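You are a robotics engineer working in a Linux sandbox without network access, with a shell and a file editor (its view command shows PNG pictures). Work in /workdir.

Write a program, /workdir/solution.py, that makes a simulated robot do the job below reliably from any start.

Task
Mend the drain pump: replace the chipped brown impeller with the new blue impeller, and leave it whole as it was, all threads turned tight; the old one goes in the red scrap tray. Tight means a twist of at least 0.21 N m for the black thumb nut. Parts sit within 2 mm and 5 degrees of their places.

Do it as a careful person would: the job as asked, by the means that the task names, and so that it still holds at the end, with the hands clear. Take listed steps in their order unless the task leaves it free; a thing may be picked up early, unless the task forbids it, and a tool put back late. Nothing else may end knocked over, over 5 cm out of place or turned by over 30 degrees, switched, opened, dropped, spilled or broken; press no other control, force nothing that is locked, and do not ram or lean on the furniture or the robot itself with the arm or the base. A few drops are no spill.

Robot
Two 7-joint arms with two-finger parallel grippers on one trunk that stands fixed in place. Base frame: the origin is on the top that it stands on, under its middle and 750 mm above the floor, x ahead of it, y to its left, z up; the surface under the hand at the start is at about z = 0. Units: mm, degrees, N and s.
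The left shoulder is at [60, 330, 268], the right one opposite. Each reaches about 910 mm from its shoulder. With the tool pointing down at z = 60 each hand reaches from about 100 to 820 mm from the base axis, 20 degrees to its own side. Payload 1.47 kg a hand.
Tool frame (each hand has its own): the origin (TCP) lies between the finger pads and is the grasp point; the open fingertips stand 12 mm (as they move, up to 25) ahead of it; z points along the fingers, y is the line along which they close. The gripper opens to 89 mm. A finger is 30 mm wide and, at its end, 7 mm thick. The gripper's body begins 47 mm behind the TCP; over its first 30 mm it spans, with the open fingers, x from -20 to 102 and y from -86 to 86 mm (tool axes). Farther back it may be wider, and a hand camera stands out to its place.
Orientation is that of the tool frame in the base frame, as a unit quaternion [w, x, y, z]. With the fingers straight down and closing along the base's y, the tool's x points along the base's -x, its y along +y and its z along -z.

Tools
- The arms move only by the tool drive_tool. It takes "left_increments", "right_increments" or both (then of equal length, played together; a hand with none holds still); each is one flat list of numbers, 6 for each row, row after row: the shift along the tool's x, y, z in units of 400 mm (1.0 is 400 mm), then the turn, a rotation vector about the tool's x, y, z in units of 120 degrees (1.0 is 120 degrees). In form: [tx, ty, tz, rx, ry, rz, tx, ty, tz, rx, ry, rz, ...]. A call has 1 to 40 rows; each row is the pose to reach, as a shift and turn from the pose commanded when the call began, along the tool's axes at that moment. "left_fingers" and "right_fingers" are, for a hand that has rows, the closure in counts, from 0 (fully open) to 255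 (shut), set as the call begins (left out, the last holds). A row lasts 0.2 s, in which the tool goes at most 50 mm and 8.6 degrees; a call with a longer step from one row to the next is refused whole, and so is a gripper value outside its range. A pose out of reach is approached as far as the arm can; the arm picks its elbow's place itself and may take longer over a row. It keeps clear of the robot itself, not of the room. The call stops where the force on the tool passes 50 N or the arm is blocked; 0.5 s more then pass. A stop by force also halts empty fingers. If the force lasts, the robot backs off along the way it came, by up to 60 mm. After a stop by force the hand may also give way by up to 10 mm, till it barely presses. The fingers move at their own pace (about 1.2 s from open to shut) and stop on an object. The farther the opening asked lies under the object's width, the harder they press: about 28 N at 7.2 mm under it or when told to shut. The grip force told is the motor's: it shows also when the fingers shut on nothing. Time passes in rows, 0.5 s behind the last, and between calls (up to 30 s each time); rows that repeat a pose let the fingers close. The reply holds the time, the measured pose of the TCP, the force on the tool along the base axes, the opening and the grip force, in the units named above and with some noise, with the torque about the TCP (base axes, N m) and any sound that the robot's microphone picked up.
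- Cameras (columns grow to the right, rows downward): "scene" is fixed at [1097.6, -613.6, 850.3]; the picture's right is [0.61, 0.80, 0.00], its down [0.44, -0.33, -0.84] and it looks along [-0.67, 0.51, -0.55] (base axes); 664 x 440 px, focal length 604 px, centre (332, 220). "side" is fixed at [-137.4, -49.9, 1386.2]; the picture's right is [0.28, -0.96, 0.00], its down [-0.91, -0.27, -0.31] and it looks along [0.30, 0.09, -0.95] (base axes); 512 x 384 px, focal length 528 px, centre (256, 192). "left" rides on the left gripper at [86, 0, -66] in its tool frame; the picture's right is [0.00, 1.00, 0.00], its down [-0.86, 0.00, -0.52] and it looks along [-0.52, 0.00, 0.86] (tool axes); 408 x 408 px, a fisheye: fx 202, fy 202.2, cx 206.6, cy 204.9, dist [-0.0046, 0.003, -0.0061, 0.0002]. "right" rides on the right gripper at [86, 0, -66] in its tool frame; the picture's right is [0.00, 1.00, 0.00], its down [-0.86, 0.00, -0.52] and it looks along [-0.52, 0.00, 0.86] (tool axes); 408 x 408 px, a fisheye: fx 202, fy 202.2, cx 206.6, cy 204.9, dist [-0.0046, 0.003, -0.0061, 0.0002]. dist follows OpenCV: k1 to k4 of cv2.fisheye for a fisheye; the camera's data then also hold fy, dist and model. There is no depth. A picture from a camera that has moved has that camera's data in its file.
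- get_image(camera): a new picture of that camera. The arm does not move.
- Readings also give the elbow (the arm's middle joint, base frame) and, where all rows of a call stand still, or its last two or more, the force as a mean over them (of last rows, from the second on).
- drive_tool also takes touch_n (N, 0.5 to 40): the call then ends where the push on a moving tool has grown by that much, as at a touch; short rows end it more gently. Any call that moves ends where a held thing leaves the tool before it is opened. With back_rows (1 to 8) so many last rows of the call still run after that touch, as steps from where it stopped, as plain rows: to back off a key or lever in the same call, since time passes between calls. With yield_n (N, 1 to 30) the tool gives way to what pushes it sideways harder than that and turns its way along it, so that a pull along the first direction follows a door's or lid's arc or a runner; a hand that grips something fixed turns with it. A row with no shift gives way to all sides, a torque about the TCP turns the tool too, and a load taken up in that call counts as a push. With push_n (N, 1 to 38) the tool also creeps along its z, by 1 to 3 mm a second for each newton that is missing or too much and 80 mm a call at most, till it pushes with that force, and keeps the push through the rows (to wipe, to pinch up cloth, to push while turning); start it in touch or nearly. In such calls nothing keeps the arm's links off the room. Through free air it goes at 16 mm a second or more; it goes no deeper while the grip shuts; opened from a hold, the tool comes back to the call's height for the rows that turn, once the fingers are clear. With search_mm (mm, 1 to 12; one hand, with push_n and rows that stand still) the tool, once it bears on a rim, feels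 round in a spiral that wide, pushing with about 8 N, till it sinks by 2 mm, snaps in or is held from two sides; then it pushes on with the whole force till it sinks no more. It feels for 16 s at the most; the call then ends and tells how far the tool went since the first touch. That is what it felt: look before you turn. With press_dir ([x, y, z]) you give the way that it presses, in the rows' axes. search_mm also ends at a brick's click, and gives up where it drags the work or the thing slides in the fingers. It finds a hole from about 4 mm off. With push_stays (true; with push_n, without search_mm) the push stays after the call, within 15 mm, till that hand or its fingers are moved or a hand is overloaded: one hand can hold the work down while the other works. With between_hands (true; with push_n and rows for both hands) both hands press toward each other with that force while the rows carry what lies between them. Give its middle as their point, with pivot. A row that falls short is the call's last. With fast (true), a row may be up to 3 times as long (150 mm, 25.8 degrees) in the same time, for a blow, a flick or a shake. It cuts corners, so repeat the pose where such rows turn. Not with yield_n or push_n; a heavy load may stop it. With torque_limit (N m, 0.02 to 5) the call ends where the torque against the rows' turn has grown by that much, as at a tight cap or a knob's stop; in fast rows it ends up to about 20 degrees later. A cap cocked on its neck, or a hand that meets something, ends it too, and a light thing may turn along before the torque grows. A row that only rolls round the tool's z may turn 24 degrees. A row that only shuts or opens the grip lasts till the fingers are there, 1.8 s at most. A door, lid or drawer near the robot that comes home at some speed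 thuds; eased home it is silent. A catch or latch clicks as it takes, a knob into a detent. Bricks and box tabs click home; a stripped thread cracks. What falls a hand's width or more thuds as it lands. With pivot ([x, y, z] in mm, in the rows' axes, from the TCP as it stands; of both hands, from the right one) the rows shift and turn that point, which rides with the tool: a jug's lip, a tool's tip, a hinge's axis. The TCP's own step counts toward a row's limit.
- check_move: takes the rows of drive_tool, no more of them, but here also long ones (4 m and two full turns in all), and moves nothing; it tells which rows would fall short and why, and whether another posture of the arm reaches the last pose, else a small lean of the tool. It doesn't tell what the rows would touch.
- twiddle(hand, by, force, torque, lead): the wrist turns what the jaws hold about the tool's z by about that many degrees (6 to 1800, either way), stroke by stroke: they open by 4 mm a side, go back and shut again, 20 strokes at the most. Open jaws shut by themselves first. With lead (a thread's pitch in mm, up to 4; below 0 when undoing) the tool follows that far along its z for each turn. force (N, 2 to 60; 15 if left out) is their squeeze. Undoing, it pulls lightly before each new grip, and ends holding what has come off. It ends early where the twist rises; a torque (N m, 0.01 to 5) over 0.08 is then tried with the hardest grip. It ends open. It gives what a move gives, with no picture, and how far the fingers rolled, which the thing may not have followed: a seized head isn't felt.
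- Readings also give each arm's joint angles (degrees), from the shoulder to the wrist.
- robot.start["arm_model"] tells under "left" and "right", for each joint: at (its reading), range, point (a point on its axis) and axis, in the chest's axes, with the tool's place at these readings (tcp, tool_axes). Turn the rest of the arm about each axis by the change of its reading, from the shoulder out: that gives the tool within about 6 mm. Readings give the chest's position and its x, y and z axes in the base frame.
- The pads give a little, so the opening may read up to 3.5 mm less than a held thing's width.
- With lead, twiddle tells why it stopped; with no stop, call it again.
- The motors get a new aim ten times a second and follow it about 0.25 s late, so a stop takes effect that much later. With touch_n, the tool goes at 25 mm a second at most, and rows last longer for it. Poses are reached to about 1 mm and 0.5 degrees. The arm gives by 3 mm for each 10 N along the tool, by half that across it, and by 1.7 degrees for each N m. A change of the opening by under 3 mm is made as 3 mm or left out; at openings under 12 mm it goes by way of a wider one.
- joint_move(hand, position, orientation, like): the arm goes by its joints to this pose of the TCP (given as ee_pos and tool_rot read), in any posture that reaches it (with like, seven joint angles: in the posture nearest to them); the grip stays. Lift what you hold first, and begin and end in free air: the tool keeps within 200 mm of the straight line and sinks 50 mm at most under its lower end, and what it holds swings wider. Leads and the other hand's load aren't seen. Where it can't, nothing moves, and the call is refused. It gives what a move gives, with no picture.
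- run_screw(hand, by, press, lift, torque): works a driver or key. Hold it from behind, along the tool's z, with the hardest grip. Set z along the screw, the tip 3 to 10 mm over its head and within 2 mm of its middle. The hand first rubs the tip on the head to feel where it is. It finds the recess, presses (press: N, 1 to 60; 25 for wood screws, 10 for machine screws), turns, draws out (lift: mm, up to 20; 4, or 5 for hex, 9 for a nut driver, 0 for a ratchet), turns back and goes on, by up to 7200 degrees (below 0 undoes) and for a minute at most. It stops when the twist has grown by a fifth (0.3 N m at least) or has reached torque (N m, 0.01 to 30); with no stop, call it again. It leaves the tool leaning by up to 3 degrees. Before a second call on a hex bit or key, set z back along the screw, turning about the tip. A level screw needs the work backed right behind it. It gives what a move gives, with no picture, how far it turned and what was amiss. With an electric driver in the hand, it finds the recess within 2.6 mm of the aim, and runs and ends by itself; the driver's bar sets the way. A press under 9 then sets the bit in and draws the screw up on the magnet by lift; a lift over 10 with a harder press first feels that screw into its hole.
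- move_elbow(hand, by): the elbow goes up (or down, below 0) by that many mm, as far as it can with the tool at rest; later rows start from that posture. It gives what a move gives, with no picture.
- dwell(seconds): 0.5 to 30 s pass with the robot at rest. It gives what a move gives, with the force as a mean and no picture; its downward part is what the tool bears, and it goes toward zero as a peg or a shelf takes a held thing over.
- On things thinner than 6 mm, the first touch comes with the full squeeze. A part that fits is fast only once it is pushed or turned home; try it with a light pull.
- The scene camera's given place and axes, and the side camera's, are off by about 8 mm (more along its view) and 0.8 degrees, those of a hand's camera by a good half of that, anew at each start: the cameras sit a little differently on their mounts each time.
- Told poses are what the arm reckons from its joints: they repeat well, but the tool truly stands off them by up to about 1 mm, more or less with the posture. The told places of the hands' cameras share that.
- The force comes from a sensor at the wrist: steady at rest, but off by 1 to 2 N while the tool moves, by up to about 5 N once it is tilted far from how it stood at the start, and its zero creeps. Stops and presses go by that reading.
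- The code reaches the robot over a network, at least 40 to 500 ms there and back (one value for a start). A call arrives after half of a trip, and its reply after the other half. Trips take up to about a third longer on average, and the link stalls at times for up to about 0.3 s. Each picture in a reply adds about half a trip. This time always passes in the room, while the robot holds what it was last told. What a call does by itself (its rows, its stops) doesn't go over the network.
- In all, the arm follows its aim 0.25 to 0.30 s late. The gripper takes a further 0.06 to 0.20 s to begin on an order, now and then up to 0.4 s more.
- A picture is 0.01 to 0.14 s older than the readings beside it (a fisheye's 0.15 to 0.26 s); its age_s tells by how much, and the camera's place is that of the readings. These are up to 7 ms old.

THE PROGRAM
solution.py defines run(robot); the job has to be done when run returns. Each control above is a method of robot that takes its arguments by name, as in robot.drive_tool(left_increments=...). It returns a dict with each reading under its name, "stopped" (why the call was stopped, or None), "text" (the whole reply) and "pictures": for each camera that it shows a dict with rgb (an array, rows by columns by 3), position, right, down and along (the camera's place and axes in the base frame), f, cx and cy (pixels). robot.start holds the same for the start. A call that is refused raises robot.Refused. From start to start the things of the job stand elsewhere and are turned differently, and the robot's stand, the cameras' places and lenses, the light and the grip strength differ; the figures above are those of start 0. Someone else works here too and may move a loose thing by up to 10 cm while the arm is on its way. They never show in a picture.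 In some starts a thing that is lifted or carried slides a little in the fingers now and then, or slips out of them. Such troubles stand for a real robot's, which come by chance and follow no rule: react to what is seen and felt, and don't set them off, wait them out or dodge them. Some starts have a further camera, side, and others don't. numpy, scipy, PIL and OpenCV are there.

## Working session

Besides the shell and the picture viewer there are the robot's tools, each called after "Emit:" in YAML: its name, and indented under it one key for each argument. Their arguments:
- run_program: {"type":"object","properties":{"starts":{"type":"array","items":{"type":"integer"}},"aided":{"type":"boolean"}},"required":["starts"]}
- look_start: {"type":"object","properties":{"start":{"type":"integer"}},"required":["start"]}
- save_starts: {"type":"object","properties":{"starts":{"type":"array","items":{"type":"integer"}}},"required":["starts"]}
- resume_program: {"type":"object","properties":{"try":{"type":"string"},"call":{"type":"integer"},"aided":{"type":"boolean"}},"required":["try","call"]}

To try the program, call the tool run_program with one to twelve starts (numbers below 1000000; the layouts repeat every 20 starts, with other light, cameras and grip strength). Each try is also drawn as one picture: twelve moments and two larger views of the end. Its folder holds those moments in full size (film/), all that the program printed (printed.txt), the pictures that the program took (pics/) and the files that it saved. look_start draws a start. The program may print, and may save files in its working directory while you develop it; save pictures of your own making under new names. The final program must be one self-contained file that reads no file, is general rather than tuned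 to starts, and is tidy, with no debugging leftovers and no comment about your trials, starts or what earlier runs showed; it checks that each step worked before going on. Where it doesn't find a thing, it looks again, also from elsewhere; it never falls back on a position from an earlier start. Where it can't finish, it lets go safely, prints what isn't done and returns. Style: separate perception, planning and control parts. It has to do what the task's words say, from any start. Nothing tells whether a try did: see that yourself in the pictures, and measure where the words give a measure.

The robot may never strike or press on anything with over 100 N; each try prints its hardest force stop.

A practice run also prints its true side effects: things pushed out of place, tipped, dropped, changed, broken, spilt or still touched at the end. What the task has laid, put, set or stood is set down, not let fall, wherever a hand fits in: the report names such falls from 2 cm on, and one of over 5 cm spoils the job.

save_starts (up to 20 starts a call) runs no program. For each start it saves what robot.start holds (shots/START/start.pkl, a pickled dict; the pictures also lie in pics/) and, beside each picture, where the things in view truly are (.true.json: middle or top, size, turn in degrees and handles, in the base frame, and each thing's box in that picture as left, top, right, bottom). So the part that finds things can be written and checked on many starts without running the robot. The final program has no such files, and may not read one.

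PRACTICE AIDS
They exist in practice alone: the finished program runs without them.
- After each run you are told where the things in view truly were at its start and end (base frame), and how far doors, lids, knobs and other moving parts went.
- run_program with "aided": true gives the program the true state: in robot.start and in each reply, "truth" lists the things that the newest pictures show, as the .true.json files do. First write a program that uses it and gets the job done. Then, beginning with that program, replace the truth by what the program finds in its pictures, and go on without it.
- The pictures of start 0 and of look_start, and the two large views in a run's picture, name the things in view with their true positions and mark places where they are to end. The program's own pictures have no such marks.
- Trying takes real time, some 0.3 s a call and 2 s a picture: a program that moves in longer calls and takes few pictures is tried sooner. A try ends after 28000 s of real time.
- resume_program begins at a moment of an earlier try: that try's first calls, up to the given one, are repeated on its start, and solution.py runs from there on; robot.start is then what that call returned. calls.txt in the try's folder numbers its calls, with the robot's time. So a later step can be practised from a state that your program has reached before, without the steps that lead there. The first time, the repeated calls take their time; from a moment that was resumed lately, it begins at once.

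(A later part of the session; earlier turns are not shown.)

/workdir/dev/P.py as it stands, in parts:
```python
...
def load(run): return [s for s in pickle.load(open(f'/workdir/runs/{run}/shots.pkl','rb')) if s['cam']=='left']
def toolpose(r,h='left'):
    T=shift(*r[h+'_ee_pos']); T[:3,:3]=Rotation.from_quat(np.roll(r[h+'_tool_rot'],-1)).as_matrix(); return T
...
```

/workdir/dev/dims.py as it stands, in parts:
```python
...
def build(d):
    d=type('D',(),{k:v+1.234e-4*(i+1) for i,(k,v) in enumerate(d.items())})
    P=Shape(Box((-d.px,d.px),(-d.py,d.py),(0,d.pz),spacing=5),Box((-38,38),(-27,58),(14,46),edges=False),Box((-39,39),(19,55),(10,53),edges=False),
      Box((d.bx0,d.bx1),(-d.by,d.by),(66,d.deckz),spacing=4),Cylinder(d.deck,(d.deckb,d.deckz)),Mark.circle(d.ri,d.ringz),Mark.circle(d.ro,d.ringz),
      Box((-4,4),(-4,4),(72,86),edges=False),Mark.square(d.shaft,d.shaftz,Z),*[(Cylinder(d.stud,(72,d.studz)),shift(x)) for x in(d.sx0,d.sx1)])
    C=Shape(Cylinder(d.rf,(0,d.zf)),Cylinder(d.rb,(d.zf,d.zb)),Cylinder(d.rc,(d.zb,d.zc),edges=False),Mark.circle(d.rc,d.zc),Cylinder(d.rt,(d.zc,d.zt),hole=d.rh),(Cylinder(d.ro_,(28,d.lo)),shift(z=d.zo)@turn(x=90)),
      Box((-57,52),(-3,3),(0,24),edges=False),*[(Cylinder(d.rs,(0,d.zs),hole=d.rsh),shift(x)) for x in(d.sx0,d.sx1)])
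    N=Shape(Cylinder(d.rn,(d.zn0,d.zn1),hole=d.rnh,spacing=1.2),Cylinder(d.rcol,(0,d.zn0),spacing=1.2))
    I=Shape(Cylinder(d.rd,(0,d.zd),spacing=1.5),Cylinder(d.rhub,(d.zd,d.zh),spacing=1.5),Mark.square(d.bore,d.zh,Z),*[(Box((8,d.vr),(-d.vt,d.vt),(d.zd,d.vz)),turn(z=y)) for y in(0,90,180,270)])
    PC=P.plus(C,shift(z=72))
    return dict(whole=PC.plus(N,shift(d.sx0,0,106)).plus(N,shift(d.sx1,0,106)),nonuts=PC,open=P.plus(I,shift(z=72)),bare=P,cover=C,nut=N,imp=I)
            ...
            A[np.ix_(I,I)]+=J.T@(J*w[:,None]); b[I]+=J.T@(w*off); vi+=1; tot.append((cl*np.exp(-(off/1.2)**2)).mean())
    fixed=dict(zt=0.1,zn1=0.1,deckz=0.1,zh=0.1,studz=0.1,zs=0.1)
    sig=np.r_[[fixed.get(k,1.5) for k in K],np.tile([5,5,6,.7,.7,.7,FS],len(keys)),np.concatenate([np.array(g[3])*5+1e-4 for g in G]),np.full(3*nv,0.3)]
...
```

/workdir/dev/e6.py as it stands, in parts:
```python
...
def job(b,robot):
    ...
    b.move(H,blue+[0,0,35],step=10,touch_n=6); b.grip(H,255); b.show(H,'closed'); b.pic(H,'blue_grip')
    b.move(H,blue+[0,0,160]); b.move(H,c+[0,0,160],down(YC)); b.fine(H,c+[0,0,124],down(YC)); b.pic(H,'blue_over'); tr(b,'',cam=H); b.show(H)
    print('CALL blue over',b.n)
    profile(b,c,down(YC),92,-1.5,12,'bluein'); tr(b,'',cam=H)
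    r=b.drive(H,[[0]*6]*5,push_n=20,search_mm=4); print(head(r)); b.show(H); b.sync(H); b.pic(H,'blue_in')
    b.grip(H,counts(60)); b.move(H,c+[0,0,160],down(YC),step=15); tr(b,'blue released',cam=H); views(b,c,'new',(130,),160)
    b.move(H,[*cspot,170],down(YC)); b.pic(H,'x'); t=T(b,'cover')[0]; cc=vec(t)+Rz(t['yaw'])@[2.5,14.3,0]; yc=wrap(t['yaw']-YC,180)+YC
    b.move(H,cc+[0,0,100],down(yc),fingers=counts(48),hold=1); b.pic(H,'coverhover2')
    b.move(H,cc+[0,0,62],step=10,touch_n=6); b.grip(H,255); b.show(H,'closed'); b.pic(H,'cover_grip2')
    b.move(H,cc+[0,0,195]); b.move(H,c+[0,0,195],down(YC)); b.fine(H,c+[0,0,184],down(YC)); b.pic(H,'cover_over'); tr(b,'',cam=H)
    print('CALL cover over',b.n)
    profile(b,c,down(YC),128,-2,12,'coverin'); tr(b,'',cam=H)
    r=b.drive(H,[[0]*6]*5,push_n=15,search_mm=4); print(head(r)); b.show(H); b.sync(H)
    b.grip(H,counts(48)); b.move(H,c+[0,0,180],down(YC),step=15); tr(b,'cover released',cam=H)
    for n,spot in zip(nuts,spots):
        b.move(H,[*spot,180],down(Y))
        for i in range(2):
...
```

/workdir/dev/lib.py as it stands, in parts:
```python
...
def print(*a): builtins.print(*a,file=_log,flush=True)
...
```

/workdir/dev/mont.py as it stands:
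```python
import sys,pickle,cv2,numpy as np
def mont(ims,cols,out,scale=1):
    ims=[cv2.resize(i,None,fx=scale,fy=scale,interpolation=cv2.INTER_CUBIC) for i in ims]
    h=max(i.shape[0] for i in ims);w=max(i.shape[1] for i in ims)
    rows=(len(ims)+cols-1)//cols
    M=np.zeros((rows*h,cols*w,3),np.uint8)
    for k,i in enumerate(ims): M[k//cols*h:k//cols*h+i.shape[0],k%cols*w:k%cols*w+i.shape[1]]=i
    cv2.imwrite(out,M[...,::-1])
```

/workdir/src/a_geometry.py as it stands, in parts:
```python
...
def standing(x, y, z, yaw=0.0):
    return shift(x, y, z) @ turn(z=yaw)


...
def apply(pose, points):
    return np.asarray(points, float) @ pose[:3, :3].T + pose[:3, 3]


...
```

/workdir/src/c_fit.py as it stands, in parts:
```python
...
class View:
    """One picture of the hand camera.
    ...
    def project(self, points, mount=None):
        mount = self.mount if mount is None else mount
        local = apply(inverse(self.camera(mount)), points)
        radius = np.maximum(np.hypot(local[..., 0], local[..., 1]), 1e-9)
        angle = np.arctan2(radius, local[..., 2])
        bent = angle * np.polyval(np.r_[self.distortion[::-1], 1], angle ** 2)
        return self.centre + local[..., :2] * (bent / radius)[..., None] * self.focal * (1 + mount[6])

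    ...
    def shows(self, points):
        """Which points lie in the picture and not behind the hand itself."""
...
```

View /workdir/v/m.png

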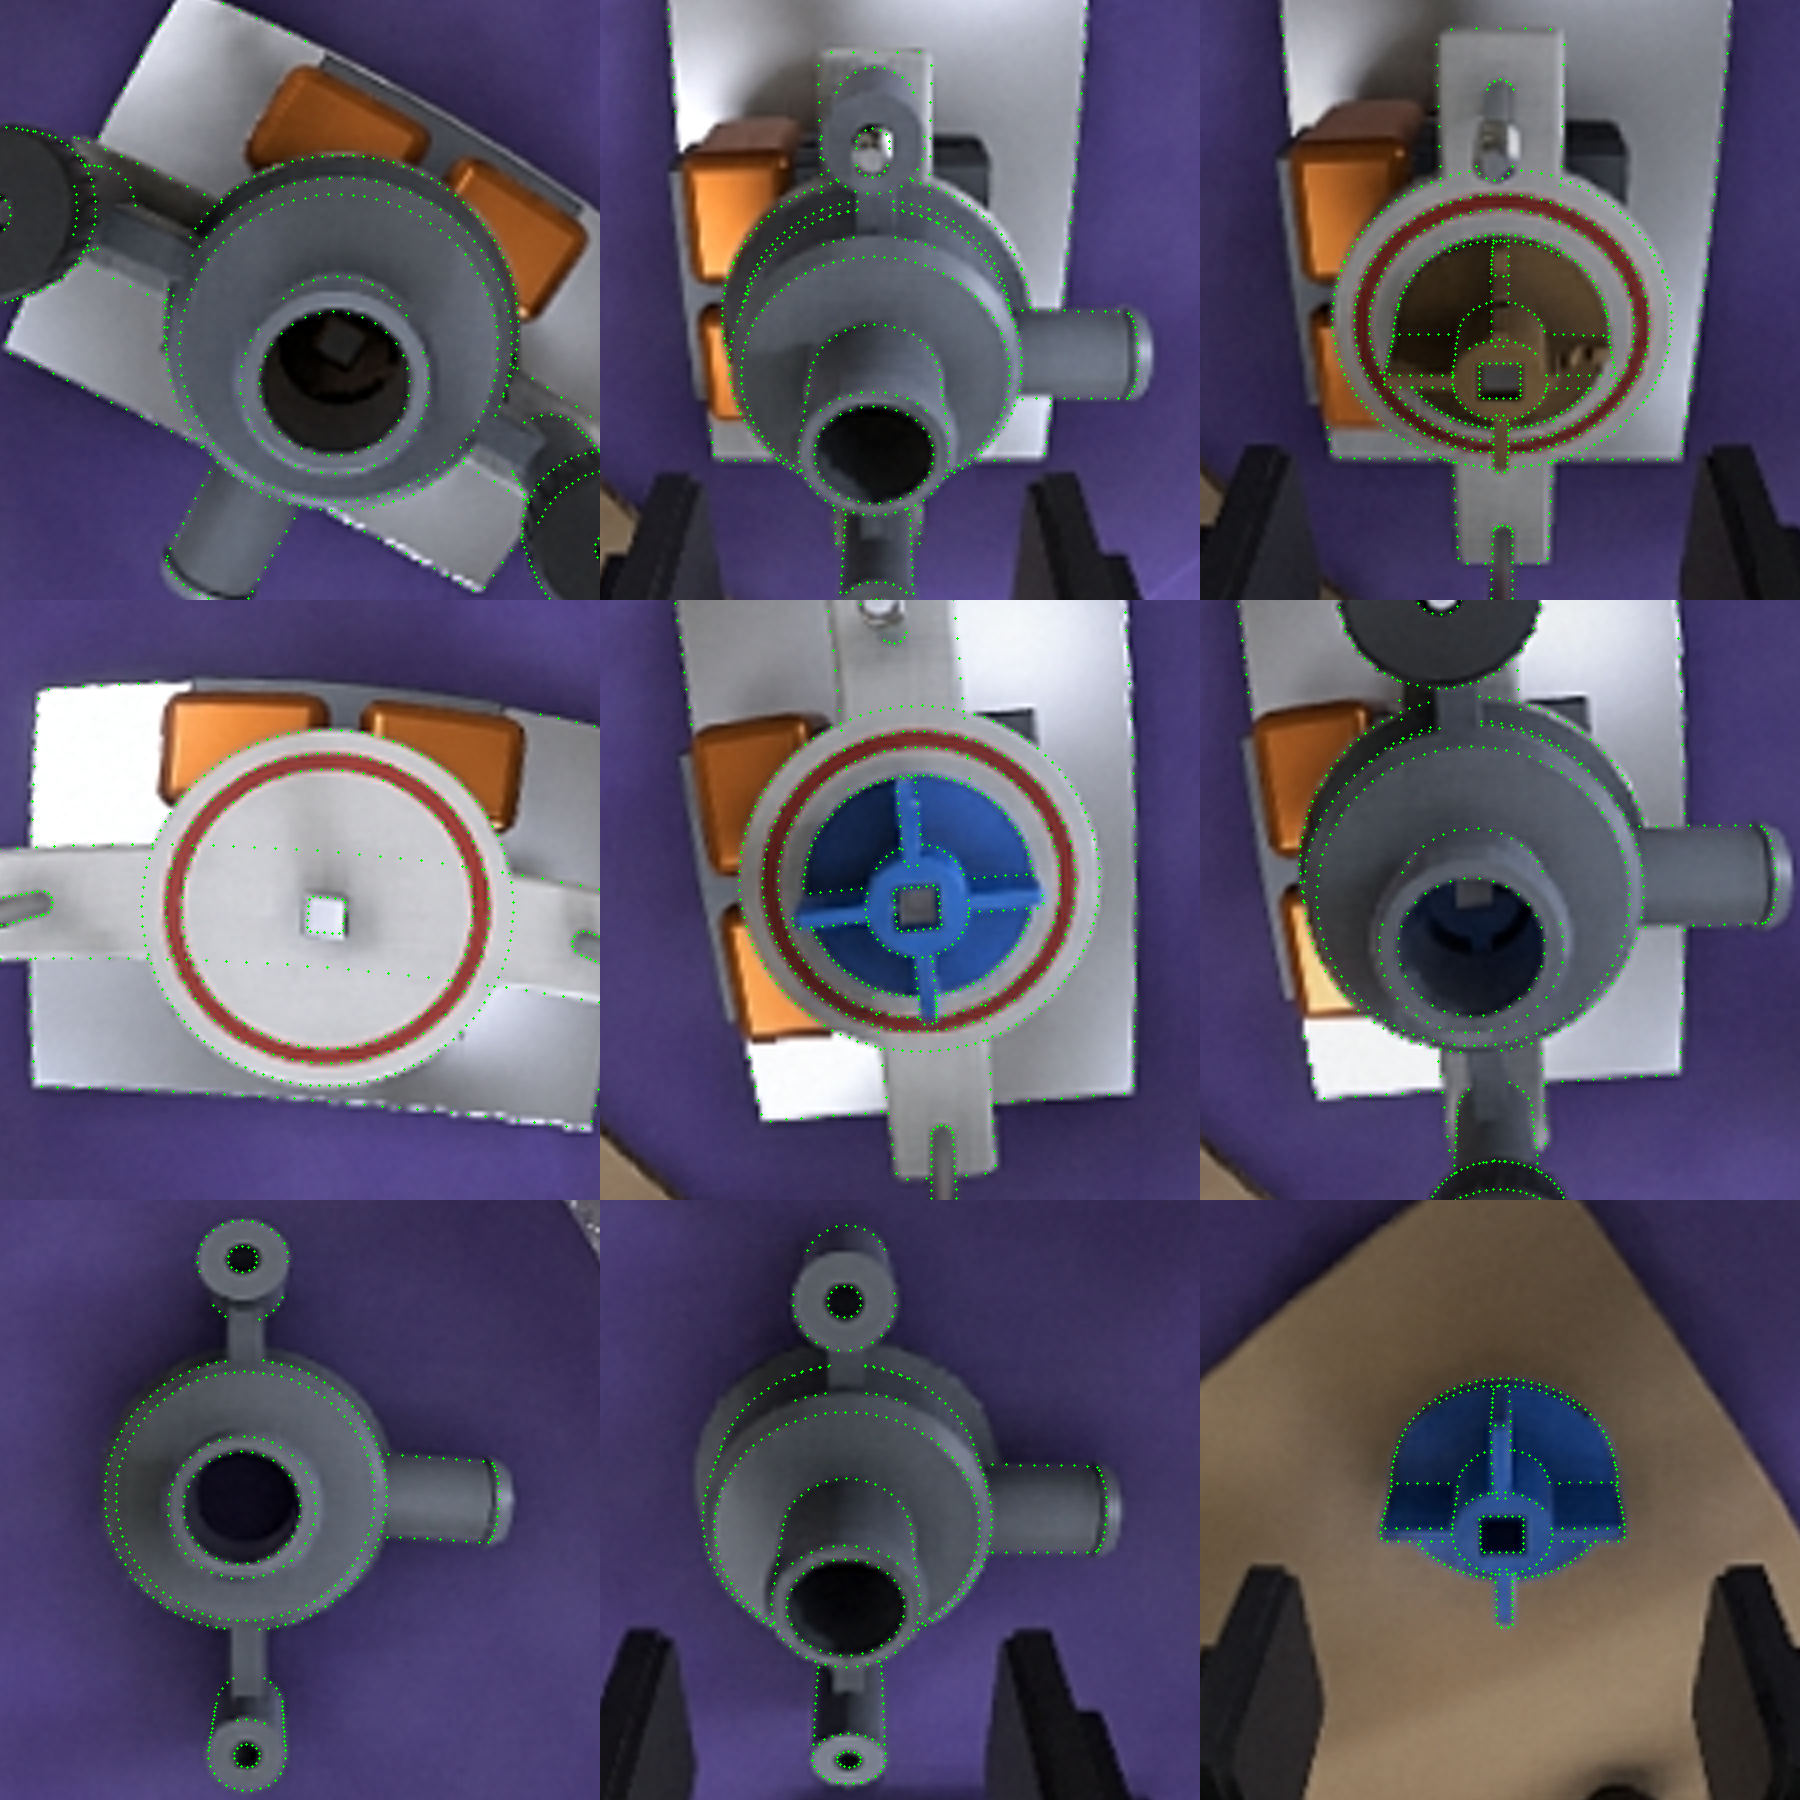

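```bash
cd /workdir/dev; python - <<'E'
import pickle,json
d,m=pickle.load(open('dimsfit.pkl','rb')); d.update(rf=34,zf=4,deckb=66); json.dump(d,open('dims.json','w'))
E
sed -i "s/Box((d.bx0,d.bx1),(-d.by,d.by),(66,d.deckz),spacing=4)/Box((d.bx0,-30),(-d.by,d.by),(66,71.9),spacing=4),Box((30,d.bx1),(-d.by,d.by),(66,71.9),spacing=4)/; s/fixed=dict(/fixed=dict(deckb=0.1,/" dims.py; python dims.py 0.00001 | tail -8
cat > col.py <<'E'
from P import *
import json
def hsv(c):
    h,s,v=cv2.cvtColor(np.float32([[c]])/255,cv2.COLOR_RGB2HSV)[0,0]; return '%3.0f %.2f %3.0f'%(h,s,v*255)
for k in range(20):
    st=pickle.load(open(f'/workdir/shots/{k}/start.pkl','rb')); v=View(st['pictures']['left'],toolpose(st),88.8,np.zeros(7))
    T={}
    for f in glob.glob(f'/workdir/shots/{k}/pics/*.true.json'):
        d=json.load(open(f)); d=d if isinstance(d,list) else d.get('things',d)
        for t in d: T.setdefault(t['name'],t)
    def at(p):
        p=np.array([p],float)
        if not v.shows(p)[0]: return '     -      '
        x,y=np.rint(v.project(p)[0]).astype(int); return hsv(np.median(v.rgb[y-2:y+3,x-2:x+3].reshape(-1,3),0))
    o=[at([380,-60,0]) if 0 else '']
    H=cv2.cvtColor(np.float32(v.smooth)/255,cv2.COLOR_RGB2HSV); m=(H[...,0]>235)&(H[...,0]<285)&(H[...,1]>0.25)&(H[...,2]>0.15); m[300:]=0
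    o.append('table '+hsv(np.median(v.rgb[m],0))); o.append('white '+hsv(np.median(v.rgb[350:390,170:240].reshape(-1,3),0)))
    for n,key in(('blue','new blue impeller'),('board','pump parts board'),('tray','red scrap tray'),('nut','black thumb nut')):
        o.append(n+' '+(at(T[key]['centre']) if key in T else '     -      '))
    m=T['pump motor']; P=standing(*m['centre'][:2],0,m['yaw']); o.append('coil '+at(apply(P,[22,42,52]))); o.append('cov '+at(apply(P,[0,-22,98])))
    print('%2d'%k,' | '.join(o))
E
python col.py
```

```text
8 0.8 [0.1  0.09 0.14]
px=84.59(0.11) py=59.67(0.08) pz=8.14(0.22) deck=36.68(0.04) deckz=72.07(0.08) deckb=65.93(0.10) ri=28.52(0.04) ro=31.81(0.04) ringz=72.42(0.10) stud=2.52(0.02) sx0=52.00(0.06) sx1=-57.96(0.07) studz=117.79(0.07) rf=35.77(0.05) zf=4.98(0.18) rb=31.00(0.04) zb=23.05(0.10) rc=27.99(0.04) zc=26.12(0.10) rt=13.57(0.02) zt=52.35(0.06) rh=10.74(0.02) ro_=9.87(0.04) zo=13.46(0.14) lo=56.67(0.09) rs=8.86(0.02) zs=34.19(0.07) rsh=2.84(0.04) rn=13.67(0.02) zn0=7.61(0.10) zn1=16.35(0.06) rnh=3.12(0.03) rcol=7.00(1.50) rd=22.87(0.04) zd=2.87(0.14) rhub=9.28(0.04) zh=19.05(0.08) bore=3.99(0.05) vt=1.47(0.03) vr=22.61(0.07) vz=19.01(0.15) shaft=3.23(0.14) shaftz=88.76(0.96) bx0=-69.48(0.12) bx1=63.61(0.11) by=11.75(0.03)
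0 [-0.9  -2.77 -3.61 -0.07  0.35  0.39] 0.0
4 [4.83 2.66 3.73 0.02 0.27 0.06] -0.0
8 [ 1.27  3.08  3.24  0.34 -0.12 -0.12] 0.0
14 [-0.13  0.33 -3.45 -0.2   0.1  -0.22] -0.0
25 [-0.6   6.61  3.82 -0.41  0.29  0.16] 0.0
22 [ 2.74  4.39 -5.11  0.05  0.07  0.06] -0.0
 0  | table 259 0.42 183 | white 288 0.02 226 | blue 218 0.49 214 | board  31 0.35 230 | tray   4 0.55 254 | nut 240 0.02 124 | coil  21 0.53 213 | cov 216 0.08 198
 1  | table 262 0.38 125 | white  47 0.06 253 | blue 214 0.59 160 | board  33 0.48 134 | tray   5 0.72 204 | nut      -       | coil  25 0.77 153 | cov      -      
 2  | table 262 0.41 138 | white 350 0.03 173 | blue 216 0.54 170 | board  32 0.43 171 | tray   4 0.69 232 | nut 240 0.02  84 | coil  25 0.85 109 | cov 220 0.08 178
 3  | table 251 0.46 127 | white 214 0.12 240 | blue 222 0.58 113 | board 218 0.57 164 | tray      -       | nut 220 0.10  60 | coil 218 0.22 111 | cov 215 0.12  96
 4  | table 273 0.42  96 | white  12 0.13 238 | blue      -       | board  28 0.51 122 | tray   4 0.74 179 | nut      -       | coil  26 0.59  83 | cov      -      
 5  | table 259 0.43 132 | white 276 0.03 185 | blue 220 0.42 197 | board  31 0.37 178 | tray   3 0.61 204 | nut 240 0.03  73 | coil  26 0.55 115 | cov 240 0.05  38
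 6  | table 259 0.43 154 | white 260 0.06 206 | blue 218 0.56 221 | board  29 0.35 203 | tray      -       | nut 264 0.05 109 | coil  24 0.71 185 | cov 235 0.08 167
 7  | table 260 0.43 129 | white 227 0.09 204 | blue 216 0.62 146 | board      -       | tray      -       | nut      -       | coil  37 0.55  95 | cov      -      
 8  | table 252 0.44  93 | white 196 0.07 205 | blue 218 0.65 100 | board  37 0.36 107 | tray      -       | nut      -       | coil      -       | cov      -      
 9  | table 265 0.42 149 | white   0 0.00 255 | blue 219 0.49 195 | board  28 0.43 216 | tray   3 0.69 236 | nut   0 0.09  78 | coil 290 0.05 112 | cov 300 0.04 117
10  | table 258 0.44 151 | white  33 0.15 193 | blue 217 0.61 186 | board  30 0.41 136 | tray      -       | nut  30 0.18  68 | coil 346 0.23  75 | cov 235 0.09 145
11  | table 261 0.42 138 | white 310 0.03 195 | blue 217 0.56 166 | board  30 0.41 180 | tray      -       | nut 280 0.03  97 | coil  15 0.25 110 | cov 228 0.06 167
12  | table 259 0.42 142 | white  20 0.02 241 | blue      -       | board  33 0.41 152 | tray   4 0.72 197 | nut 330 0.03  69 | coil  17 0.46 101 | cov 207 0.07 126
13  | table 258 0.44 131 | white 260 0.05 167 | blue 219 0.55 173 | board  31 0.40 141 | tray   2 0.65 237 | nut 231 0.09  82 | coil      -       | cov      -      
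14  | table 257 0.44 166 | white 270 0.04 182 | blue 221 0.50 119 | board  31 0.36 162 | tray   1 0.57 240 | nut 255 0.05  86 | coil  17 0.57 110 | cov 225 0.11 145
15  | table 257 0.43 170 | white 240 0.05 236 | blue 218 0.59 222 | board  33 0.37 208 | tray      -       | nut 225 0.04  95 | coil 245 0.15 142 | cov 220 0.08 119
16  | table 264 0.39 164 | white  34 0.12 217 | blue 215 0.61 215 | board  33 0.44 203 | tray   5 0.69 255 | nut  30 0.03  69 | coil  25 0.79 214 | cov 255 0.02 189
17  | table 261 0.43 181 | white 307 0.04 218 | blue 218 0.57 205 | board  30 0.39 191 | tray   3 0.61 254 | nut 300 0.03  93 | coil  24 0.80 163 | cov 240 0.08 179
18  | table 258 0.44 149 | white 285 0.04 215 | blue 218 0.63 161 | board  30 0.38 173 | tray   3 0.67 230 | nut 240 0.03  96 | coil  23 0.78 122 | cov 229 0.09 176
19  | table 260 0.42 127 | white 228 0.02 255 | blue 218 0.63 129 | board 217 0.65  91 | tray   4 0.71 222 | nut 330 0.02  88 | coil  24 0.61  96 | cov 225 0.08 158
```

```bash
cd /workdir; cut -c1-420 runs/009_start25/log.txt | sed -n '2,16p'; grep -n "CALL old out" -A6 runs/009_start25/log.txt | cut -c1-420; grep -n "coverlift" -B1 -A1 runs/009_start4/log.txt | cut -c1-420; cat runs/009_start25/printed.txt | tail -5
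```

```text
[108.2, -20.5, -162.7, 70.1, -2.7, 105.0, 2.0] [121.9, -467.0, 525.0] 
atnut #18 t 31.9 w33 [193.9, -130.9, 134.6] yaw -170.0 tilt -0.1 -0.2 F [0.1, 0.1, 0.1] T [-0.01, 0.01, 0.0] op 42.1 0.1 J7 84.1 
[260.0, -90.0]
fingers rolled: -790.0 | strokes: 5
 #19 t 94.7 w176 [194.4, -131.4, 136.1] yaw -100.2 tilt 0.4 0.2 F [0.0, -0.1, -0.2] T [0.01, -0.01, 0.0] op 41.2 0.0 J7 155.8 
fingers rolled: -900.0 | strokes: 6
 #20 t 170.4 w332 [194.4, -131.2, 138.5] yaw -100.4 tilt -0.3 0.5 F [0.2, -0.1, -0.4] T [0.02, 0.02, 0.01] op 41.2 0.0 J7 155.7 
fingers rolled: -540.0 | strokes: 4 | stopped: it has come off its thread and is still held
 #21 t 216.1 w431 [194.1, -130.9, 144.9] yaw -100.4 tilt -0.6 -0.4 F [0.3, -0.2, -0.6] T [0.03, 0.02, 0.0] op 27.6 27.7 J7 156.3 it has come off its thread and is still held
lift ck thumb nut [194, -131, 150] 45 0; ck thumb nut [293, -179, 114] -26 0
 #25 t 217.2 w435 [194.2, -130.7, 169.4] yaw -100.4 tilt -0.6 -0.2 F [0.0, -0.2, -0.4] T [0.02, -0.02, 0.0] op 27.6 28.1 J7 155.4 
low ck thumb nut [128, 64, 13] -179 90; ck thumb nut [293, -179, 114] -26 0
touch #30 t 224.5 w445 [288.6, 39.0, 32.4] yaw -100.4 tilt -0.5 -0.3 F [0.2, -0.2, -0.1] T [0.02, 0.01, 0.01] op 0.0 14.8 J7 132.9 stopped in row 14 (left hand): the force on the tool changed
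atnut #39 t 234.0 w455 [292.4, -179.0, 134.0] yaw -170.0 tilt 0.0 0.0 F [0.0, 0.0, 0.0] T [0.01, -0.01, 0.01] op 41.2 0.1 J7 82.8 
[280.0, -100.0]
41:CALL old out 132
42-closed #140 t 542.2 w928 [291.7, 130.2, 34.9] yaw 158.2 tilt 0.0 0.0 F [0.0, -0.2, -0.2] T [0.02, -0.01, 0.0] op 45.5 27.1 J7 24.0 
43- pump motor [225, 328, 78] -17 16; lue impeller [252, -124, 10] -116 0; pump cover [404, -261, 26] -26 0; ck thumb nut [128, 64, 13] -179 90; ck thumb nut [353, 44, 17] 64 0; own impeller [236, 351, 102] 62 16
44- #148 t 548.7 w936 [245.8, -156.9, 124.1] yaw 154.0 tilt 0.3 0.2 F [0.1, 0.0, -0.3] T [0.0, -0.01, 0.0] op 0.0 22.9 J7 40.3 
45-CALL blue over 148
46-bluein 123.0:[0.3, -0.2, -0.2] 121.0:[0.3, -0.1, -0.4] 120.2:[0.4, 0.0, -0.3] 118.0:[0.1, -0.2, -0.3] 116.8:[0.3, 0.0, -0.5] 114.7:[0.1, 0.0, -0.3] 113.9:[0.3, 0.1, -0.4] 111.9:[0.3, -0.1, -0.3] 111.0:[0.3, -0.1, -0.1] 108.5:[0.2, 0.0, -0.2] 107.7:[0.3, 0.1, 0.0] 105.7:[0.1, 0.0, -0.2] 104.8:[0.1, -0.2, -0.2] 102.7:[0.2, -0.1, -0.4] 101.6:[0.4, -0.1, -0.3] 100.7:[0.2, -0.2, -0.5] 98.6:[0.2, -0.2, -0.2] 97.7:[0.2, 
47- pump motor [225, 328, 78] -17 16; lue impeller [252, -124, 10] -116 0; pump cover [404, -261, 26] -26 0; ck thumb nut [128, 64, 13] -179 90; ck thumb nut [353, 44, 17] 64 0; own impeller [236, 351, 102] 62 16
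28-closed #65 t 454.8 w900 [224.9, -262.7, 133.6] yaw -98.1 tilt -0.0 -0.2 F [0.0, 0.1, 0.1] T [-0.02, 0.01, -0.01] op 28.8 26.5 J7 151.2 
29:coverlift 135.5:[0.1, 0.0, -0.6] 138.9:[0.2, -0.1, -0.9] 140.4:[0.1, 0.0, -0.8] 142.2:[0.0, -0.3, -0.8] 143.9:[0.2, -0.3, -0.7] 145.4:[0.1, -0.3, -0.9]
30:coverlift 158.6:[0.2, -0.2, -0.9] 169.9:[0.1, 0.1, -0.9] 181.7:[0.2, -0.2, -0.8] 193.9:[0.2, 0.0, -0.9]
31- pump motor [225, -263, 59] -98 0; lue impeller [189, -5, 18] 91 0; pump cover [212, -259, 158] -98 0; ck thumb nut [223, 94, 17] -21 0; ck thumb nut [270, -34, 17] -21 0; own impeller [225, -263, 82] -98 0
```

```bash
cd /workdir; grep -n "cover" runs/009_start4/log.txt | cut -c1-330 | tail -12; grep -n "closed" runs/009_start4/log.txt | cut -c1-250; cat > dev/m3.py <<'E'
from P import *
S=load('009_start4'); T=[s['tag'] for s in S]; i=T.index('cover_grip2')
S2=load('009_start25'); T2=[s['tag'] for s in S2]; j=T2.index('nut_low')
L=S[i-1:i+3]+S2[j-1:j+3]
mont([s['pic']['rgb'] for s in L],4,'/workdir/v/m.png')
E
cd dev; python m3.py
```

```text
34:CALL cover off 93
38: pump motor [223, -261, 59] -98 0; lue impeller [189, -5, 18] 91 0; pump cover [377, -246, 26] -98 0; ck thumb nut [223, 94, 17] -21 0; ck thumb nut [270, -34, 17] -21 0; own impeller [225, -262, 99] -98 1
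43: pump motor [223, -261, 59] -98 0; lue impeller [224, -263, 108] 172 0; pump cover [377, -246, 26] -98 0; ck thumb nut [223, 94, 17] -21 0; ck thumb nut [270, -34, 17] -21 0; own impeller [262, 215, 14] -98 0
47: pump motor [223, -261, 59] -98 0; lue impeller [224, -263, 97] 172 0; pump cover [377, -246, 26] -98 0; ck thumb nut [223, 94, 17] -21 0; ck thumb nut [270, -34, 17] -21 0; own impeller [262, 215, 14] -98 0
50:blue released pump motor [223, -261, 59] -98 0; lue impeller [223, -261, 88] 172 3; pump cover [377, -246, 26] -98 0; ck thumb nut [223, 94, 17] -21 0; ck thumb nut [270, -34, 17] -21 0; own impeller [262, 215, 14] -98 0
52: pump motor [223, -261, 59] -98 0; lue impeller [223, -261, 88] 172 3; pump cover [378, -250, 26] -97 0; ck thumb nut [223, 94, 17] -21 0; ck thumb nut [270, -34, 17] -21 0; own impeller [262, 215, 14] -98 0
53:CALL cover over 182
54:coverin 181.8:[0.4, -0.1, -0.3] 179.7:[0.4, -0.3, -0.4] 177.9:[0.4, -0.2, -0.5] 175.6:[0.5, -0.1, -0.3] 173.8:[0.4, -0.4, -0.3] 171.6:[0.4, -0.5, -0.4] 169.7:[0.5, -0.2, -0.2] 167.6:[0.4, -0.1, -0.1] 165.9:[0.3, 0.0, -0.3] 163.6:[0.3, -0.2, -0.4] 161.4:[0.3, -0.2, -0.4] 159.5:[0.4, -0.1, -0.5] 157.5:[0.6, -0.1, -0.5] 155.5:[0
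55: pump motor [223, -261, 59] -98 0; lue impeller [223, -261, 88] 172 3; pump cover [378, -250, 26] -97 0; ck thumb nut [223, 94, 17] -21 0; ck thumb nut [270, -34, 17] -21 0; own impeller [262, 215, 14] -98 0
58:cover released pump motor [223, -261, 59] -98 0; lue impeller [223, -261, 88] 172 1; pump cover [378, -250, 26] -97 0; ck thumb nut [223, 94, 17] -21 0; ck thumb nut [270, -34, 17] -21 0; own impeller [262, 215, 14] -98 0
65: pump motor [223, -261, 59] -98 0; lue impeller [223, -261, 88] 172 1; pump cover [378, -250, 26] -97 0; ck thumb nut [174, -159, 9] 138 7; ck thumb nut [270, -34, 17] -21 0; own impeller [262, 215, 14] -98 0
78: pump motor [223, -261, 59] -99 0; lue impeller [223, -261, 88] 171 1; pump cover [378, -250, 26] -97 0; ck thumb nut [174, -159, 9] 139 7; ck thumb nut [215, -312, 114] -13 0; own impeller [262, 215, 14] -98 0
28:closed #65 t 454.8 w900 [224.9, -262.7, 133.6] yaw -98.1 tilt -0.0 -0.2 F [0.0, 0.1, 0.1] T [-0.02, 0.01, -0.01] op 28.8 26.5 J7 151.2 
36:closed #97 t 502.5 w952 [224.8, -263.5, 99.0] yaw -98.0 tilt -0.3 0.0 F [1.7, -3.2, -0.3] T [0.04, 0.01, -0.01] op 45.6 25.9 J7 152.5 
42:closed #140 t 555.8 w1022 [188.5, -5.6, 33.9] yaw -179.0 tilt -0.1 0.1 F [0.4, 0.0, 0.1] T [0.02, 0.07, 0.0] op 45.6 26.3 J7 64.2 
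51:closed #174 t 598.7 w1062 [390.9, -249.4, 61.9] yaw -97.9 tilt 0.1 0.1 F [0.1, -0.4, -0.4] T [0.08, 0.01, 0.0] op 28.8 26.9 J7 126.3 
59:closed #222 t 673.6 w1135 [220.8, 93.9, 32.9] yaw -169.8 tilt -0.0 0.1 F [0.2, -0.2, 3.3] T [0.06, 0.02, -0.01] op 26.8 27.6 J7 90.1 
66:closed #251 t 727.3 w1198 [270.5, -32.8, 34.8] yaw -170.1 tilt -0.2 -0.0 F [0.3, -0.2, 0.0] T [0.05, 0.05, 0.01] op 26.8 27.5 J7 60.9 
```

View /workdir/v/m.png

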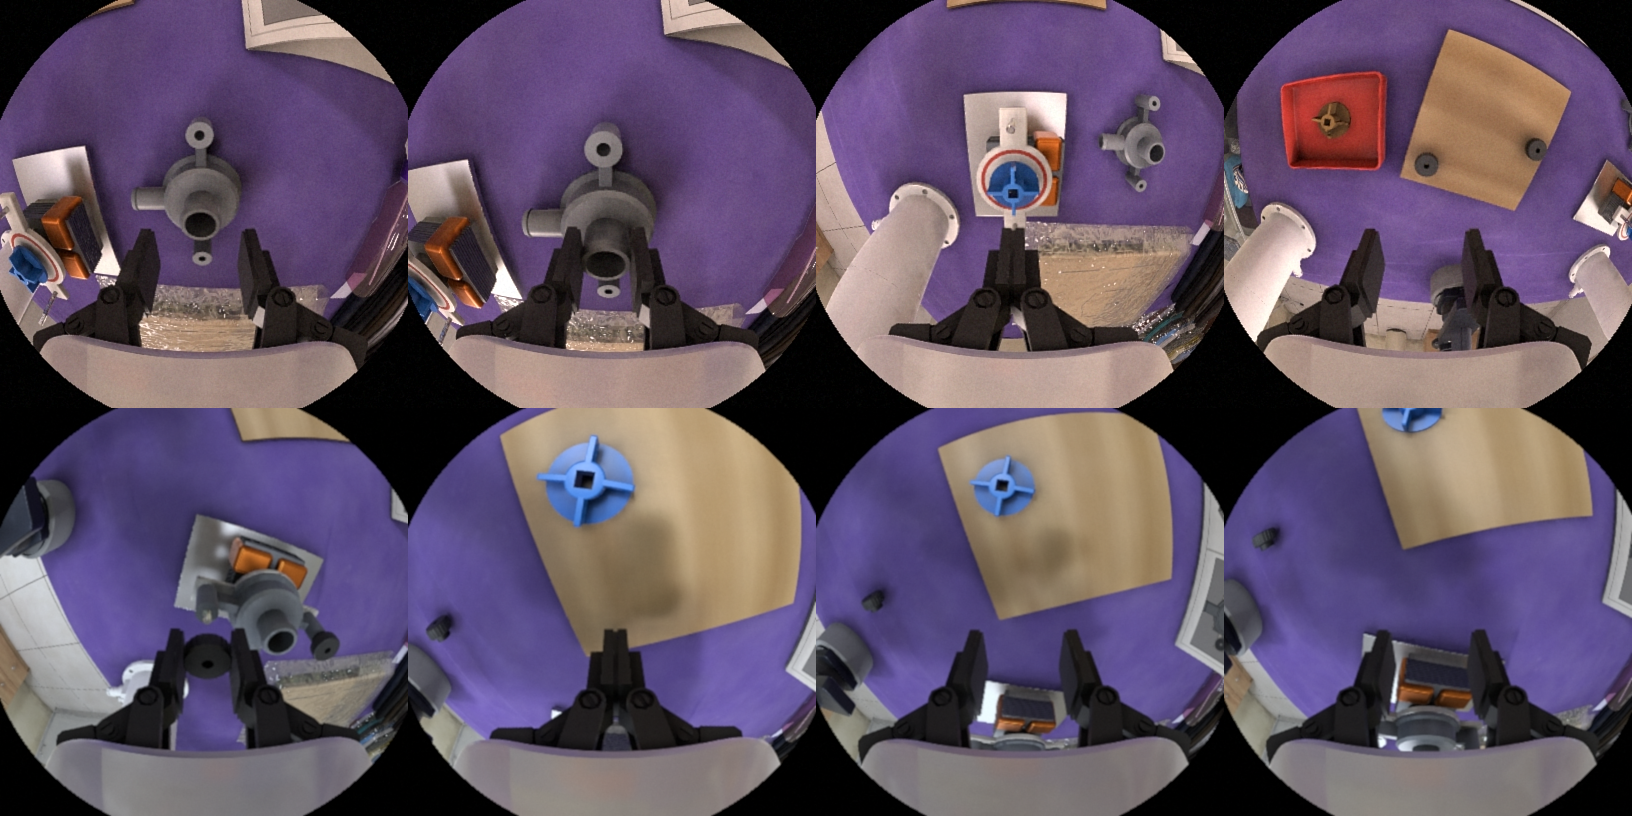

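```bash
cd /workdir; for s in 22 4; do grep -n -A3 "^bluein" runs/009_start$s/log.txt | cut -c1-560 | grep -v "pump motor"; grep -n -A3 "^coverin" runs/009_start$s/log.txt | cut -c1-800| grep -v "pump motor"; done; grep -n -A9 "^nutin" runs/009_start22/log.txt | cut -c1-330 | grep -v "pump motor"
```

```text
46:bluein 123.4:[0.1, -0.2, -0.2] 121.4:[0.1, 0.0, -0.2] 120.1:[0.2, 0.1, -0.2] 118.6:[0.1, 0.0, -0.3] 116.5:[0.0, -0.2, -0.4] 115.7:[0.1, -0.1, -0.2] 114.6:[0.1, -0.2, -0.2] 112.7:[-1.9, 1.1, 1.4] 112.7:[-1.4, 0.9, 2.5] 111.0:[-1.7, 1.3, 3.5] 110.6:[-2.4, 2.5, 6.3] 109.5:[-2.5, 3.1, 7.0] 108.6:[-2.8, 3.6, 7.6] 108.4:[-3.8, 3.7, 10.3] 107.1:[-3.7, 3.9, 10.4] 106.4:[-4.0, 4.3, 11.4] None
48-the left tool went since the first touch: [-0.4, 0.7, -7.3] | stopped in row 5 (left hand): it sank and bears again, or is held from two sides; the commanded pose is now the measured one
49- #166 t 614.4 w1058 [287.1, -137.4, 99.0] yaw 135.3 tilt -2.2 -1.6 F [-1.0, 0.7, 0.3] T [-0.04, -0.08, -0.01] op 45.6 26.9 J7 2.9 stopped in row 5 (left hand): it sank and bears again, or is
54:coverin 181.6:[0.0, -0.5, -0.5] 180.2:[0.1, -0.2, -0.4] 177.9:[-0.1, -0.2, -0.7] 175.8:[-0.8, -0.1, -0.3] 173.7:[-0.5, -0.2, -0.3] 172.4:[-0.2, -0.3, -0.4] 170.2:[-0.1, -0.1, -0.7] 168.1:[-0.1, -0.3, -0.5] 165.7:[-0.1, -0.3, -0.5] 163.4:[-0.1, -0.2, -0.4] 162.4:[-0.2, -0.1, -0.4] 160.2:[-1.4, 0.2, -0.4] 157.2:[-0.3, -0.1, -0.7] 156.4:[0.0, -0.2, -0.8] 154.0:[0.1, -0.1, -0.6] 151.9:[0.1, -0.2, -0.5] 149.8:[0.1, -0.3, -0.5] 148.2:[-1.3, 0.5, -0.6] 146.1:[-0.6, -0.1, -0.6] 143.7:[-0.3, -0.4, -0.6] 142.6:[-0.1, -0.4, -0.5] 139.9:[-0.8, -1.0, -0.8] 137.6:[-0.5, -0.5, -0.3] 136.1:[-0.2, -0.4, -0.3] 133.7:[-2.3, 0.3, -0.2] 133.6:[-1.3, 1.0, 3.1] 133.6:[-2.2, 2.5, 7.1] 133.6:[-3.6, 4.5, 11.3] None
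56-the left tool went since the first touch: [-2.1, 1.9, -1.7]
57- #216 t 693.3 w1162 [285.6, -136.4, 132.0] yaw 134.7 tilt -1.0 -1.9 F [0.1, -0.7, 7.7] T [0.03, 0.13, 0.1] op 28.8 27.8 J7 8.2 
46:bluein 122.2:[0.4, -0.2, -0.5] 120.9:[0.3, -0.3, -0.6] 119.2:[0.1, -0.3, -0.2] 118.0:[0.2, -0.3, -0.4] 116.1:[0.4, -0.3, -0.5] 115.1:[0.4, -0.2, -0.6] 113.8:[0.4, -0.2, -0.4] 113.5:[0.1, 1.9, 3.1] 113.5:[-0.5, 2.9, 5.1] 113.4:[-0.9, 3.6, 6.7] 113.4:[-1.6, 5.6, 10.2] 113.3:[-2.0, 6.4, 11.7] None
48-the left tool went since the first touch: [-1.3, 2.3, -8.7] | stopped in row 5 (left hand): it sank and bears again, or is held from two sides; the commanded pose is now the measured one
49- #162 t 581.9 w1049 [223.5, -260.6, 104.5] yaw -98.1 tilt -2.5 -1.0 F [0.5, -0.9, 0.0] T [0.0, 0.02, -0.02] op 45.6 26.4 J7 138.4 stopped in row 5 (left hand): it sank and bears again, or is
54:coverin 181.8:[0.4, -0.1, -0.3] 179.7:[0.4, -0.3, -0.4] 177.9:[0.4, -0.2, -0.5] 175.6:[0.5, -0.1, -0.3] 173.8:[0.4, -0.4, -0.3] 171.6:[0.4, -0.5, -0.4] 169.7:[0.5, -0.2, -0.2] 167.6:[0.4, -0.1, -0.1] 165.9:[0.3, 0.0, -0.3] 163.6:[0.3, -0.2, -0.4] 161.4:[0.3, -0.2, -0.4] 159.5:[0.4, -0.1, -0.5] 157.5:[0.6, -0.1, -0.5] 155.5:[0.5, -0.2, -0.5] 153.7:[0.5, -0.1, -0.4] 151.7:[0.3, -0.3, -0.3] 149.6:[0.6, -0.1, -0.5] 147.8:[0.5, -0.2, -0.4] 145.5:[0.4, -0.3, -0.2] 143.4:[0.4, -0.1, -0.4] 141.3:[0.7, -0.2, -0.5] 139.2:[0.6, -0.2, -0.4] 137.5:[0.5, -0.3, -0.3] 135.6:[0.5, -0.3, -0.3] 133.5:[0.4, -0.3, -0.2] 131.6:[0.4, -0.3, -0.2] 129.7:[0.5, -0.3, -0.1] 127.5:[0.1, 0.0, -0.4]
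56-the left tool went since the first touch: [0.0, -0.3, -0.1]
57- #212 t 660.5 w1123 [225.4, -263.8, 121.5] yaw -98.1 tilt -0.4 -0.4 F [2.1, 2.0, 8.6] T [0.14, 0.04, -0.01] op 0.0 21.9 J7 140.0 
62:nutin 149.2:[-0.1, -0.5, -0.3] 147.8:[-0.2, -0.4, 0.0] 146.8:[-0.4, -0.5, -0.1] 145.8:[-0.2, -0.5, -0.1] 144.7:[-0.1, -0.7, 0.0] 143.5:[-0.1, -0.7, 0.0] 142.9:[-0.1, -0.5, 1.0] 142.8:[-0.5, 0.4, 2.7] 142.7:[-0.9, 1.6, 4.9] None
63-fingers rolled: 1130.0 | strokes: 7
64- #244 t 792.3 w1277 [245.9, -96.3, 134.3] yaw -39.8 tilt -0.3 -0.0 F [-0.2, -0.3, 0.1] T [0.05, -0.02, 0.0] op 41.6 0.2 J7 -150.3 
65-fingers rolled: 900.0 | strokes: 6
66- #245 t 853.9 w1394 [246.0, -96.1, 131.6] yaw -40.1 tilt -0.3 0.8 F [-0.4, -0.2, 0.1] T [0.02, -0.06, 0.0] op 41.6 0.1 J7 -149.4 
67-fingers rolled: 158.0 | strokes: 3 | stopped: the twist at the wrist rose to the torque asked for
68- #246 t 879.9 w1443 [246.9, -95.4, 131.4] yaw 19.3 tilt -0.1 0.5 F [-0.2, -0.2, 0.4] T [0.03, -0.04, 0.0] op 42.0 0.1 J7 -86.8 the twist at the wrist rose to the torque asked for
70-closed #256 t 895.6 w1461 [237.5, 103.3, 36.2] yaw -169.7 tilt -0.1 0.1 F [-0.1, -0.2, 0.6] T [0.03, 0.0, -0.01] op 26.0 27.7 J7 26.1 
71- ck thumb nut [246, -96, 114] -3 0; ck thumb nut [327, -175, 131] 34 0
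--
73:nutin 149.0:[-0.2, -0.5, 0.1] 148.0:[-0.2, -0.3, 0.1] 146.7:[-0.1, -0.3, 0.1] 146.2:[-0.1, -0.5, 1.0] 146.1:[-0.5, 0.1, 2.9] 146.1:[-1.0, 0.7, 4.6] 146.1:[-1.5, 1.1, 6.3] None
74-the left tool went since the first touch: [-4.2, 1.1, -6.1] | stopped in row 5 (left hand): it sank and bears again, or is held from two sides; the commanded pose is now the measured one
75- #272 t 920.4 w1519 [321.9, -174.5, 140.0] yaw -169.7 tilt -0.3 -0.0 F [-0.1, -0.8, 1.5] T [0.05, -0.06, 0.01] op 26.0 27.8 J7 46.3 stopped in row 5 (left hand): it sank and bears again, or is
76-fingers rolled: 1120.0 | strokes: 7
77- #273 t 985.5 w1657 [322.2, -174.1, 137.7] yaw -30.5 tilt 0.1 0.1 F [-0.4, -0.4, 0.2] T [0.05, -0.06, -0.01] op 39.2 0.0 J7 -167.0 
78-fingers rolled: 890.0 | strokes: 6
79- #274 t 1050.4 w1778 [322.7, -174.4, 136.0] yaw -11.3 tilt 0.1 0.1 F [0.1, -0.7, 0.3] T [0.09, 0.01, -0.01] op 39.2 0.0 J7 -148.2 
80-fingers rolled: 154.0 | strokes: 3 | stopped: the twist at the wrist rose to the torque asked for
81- #275 t 1075.9 w1819 [323.5, -173.9, 135.5] yaw 38.8 tilt 0.4 -0.1 F [-0.1, -0.7, 0.4] T [0.08, -0.02, -0.02] op 39.2 0.1 J7 -103.4 the twist at the wrist rose to the torque asked for
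```

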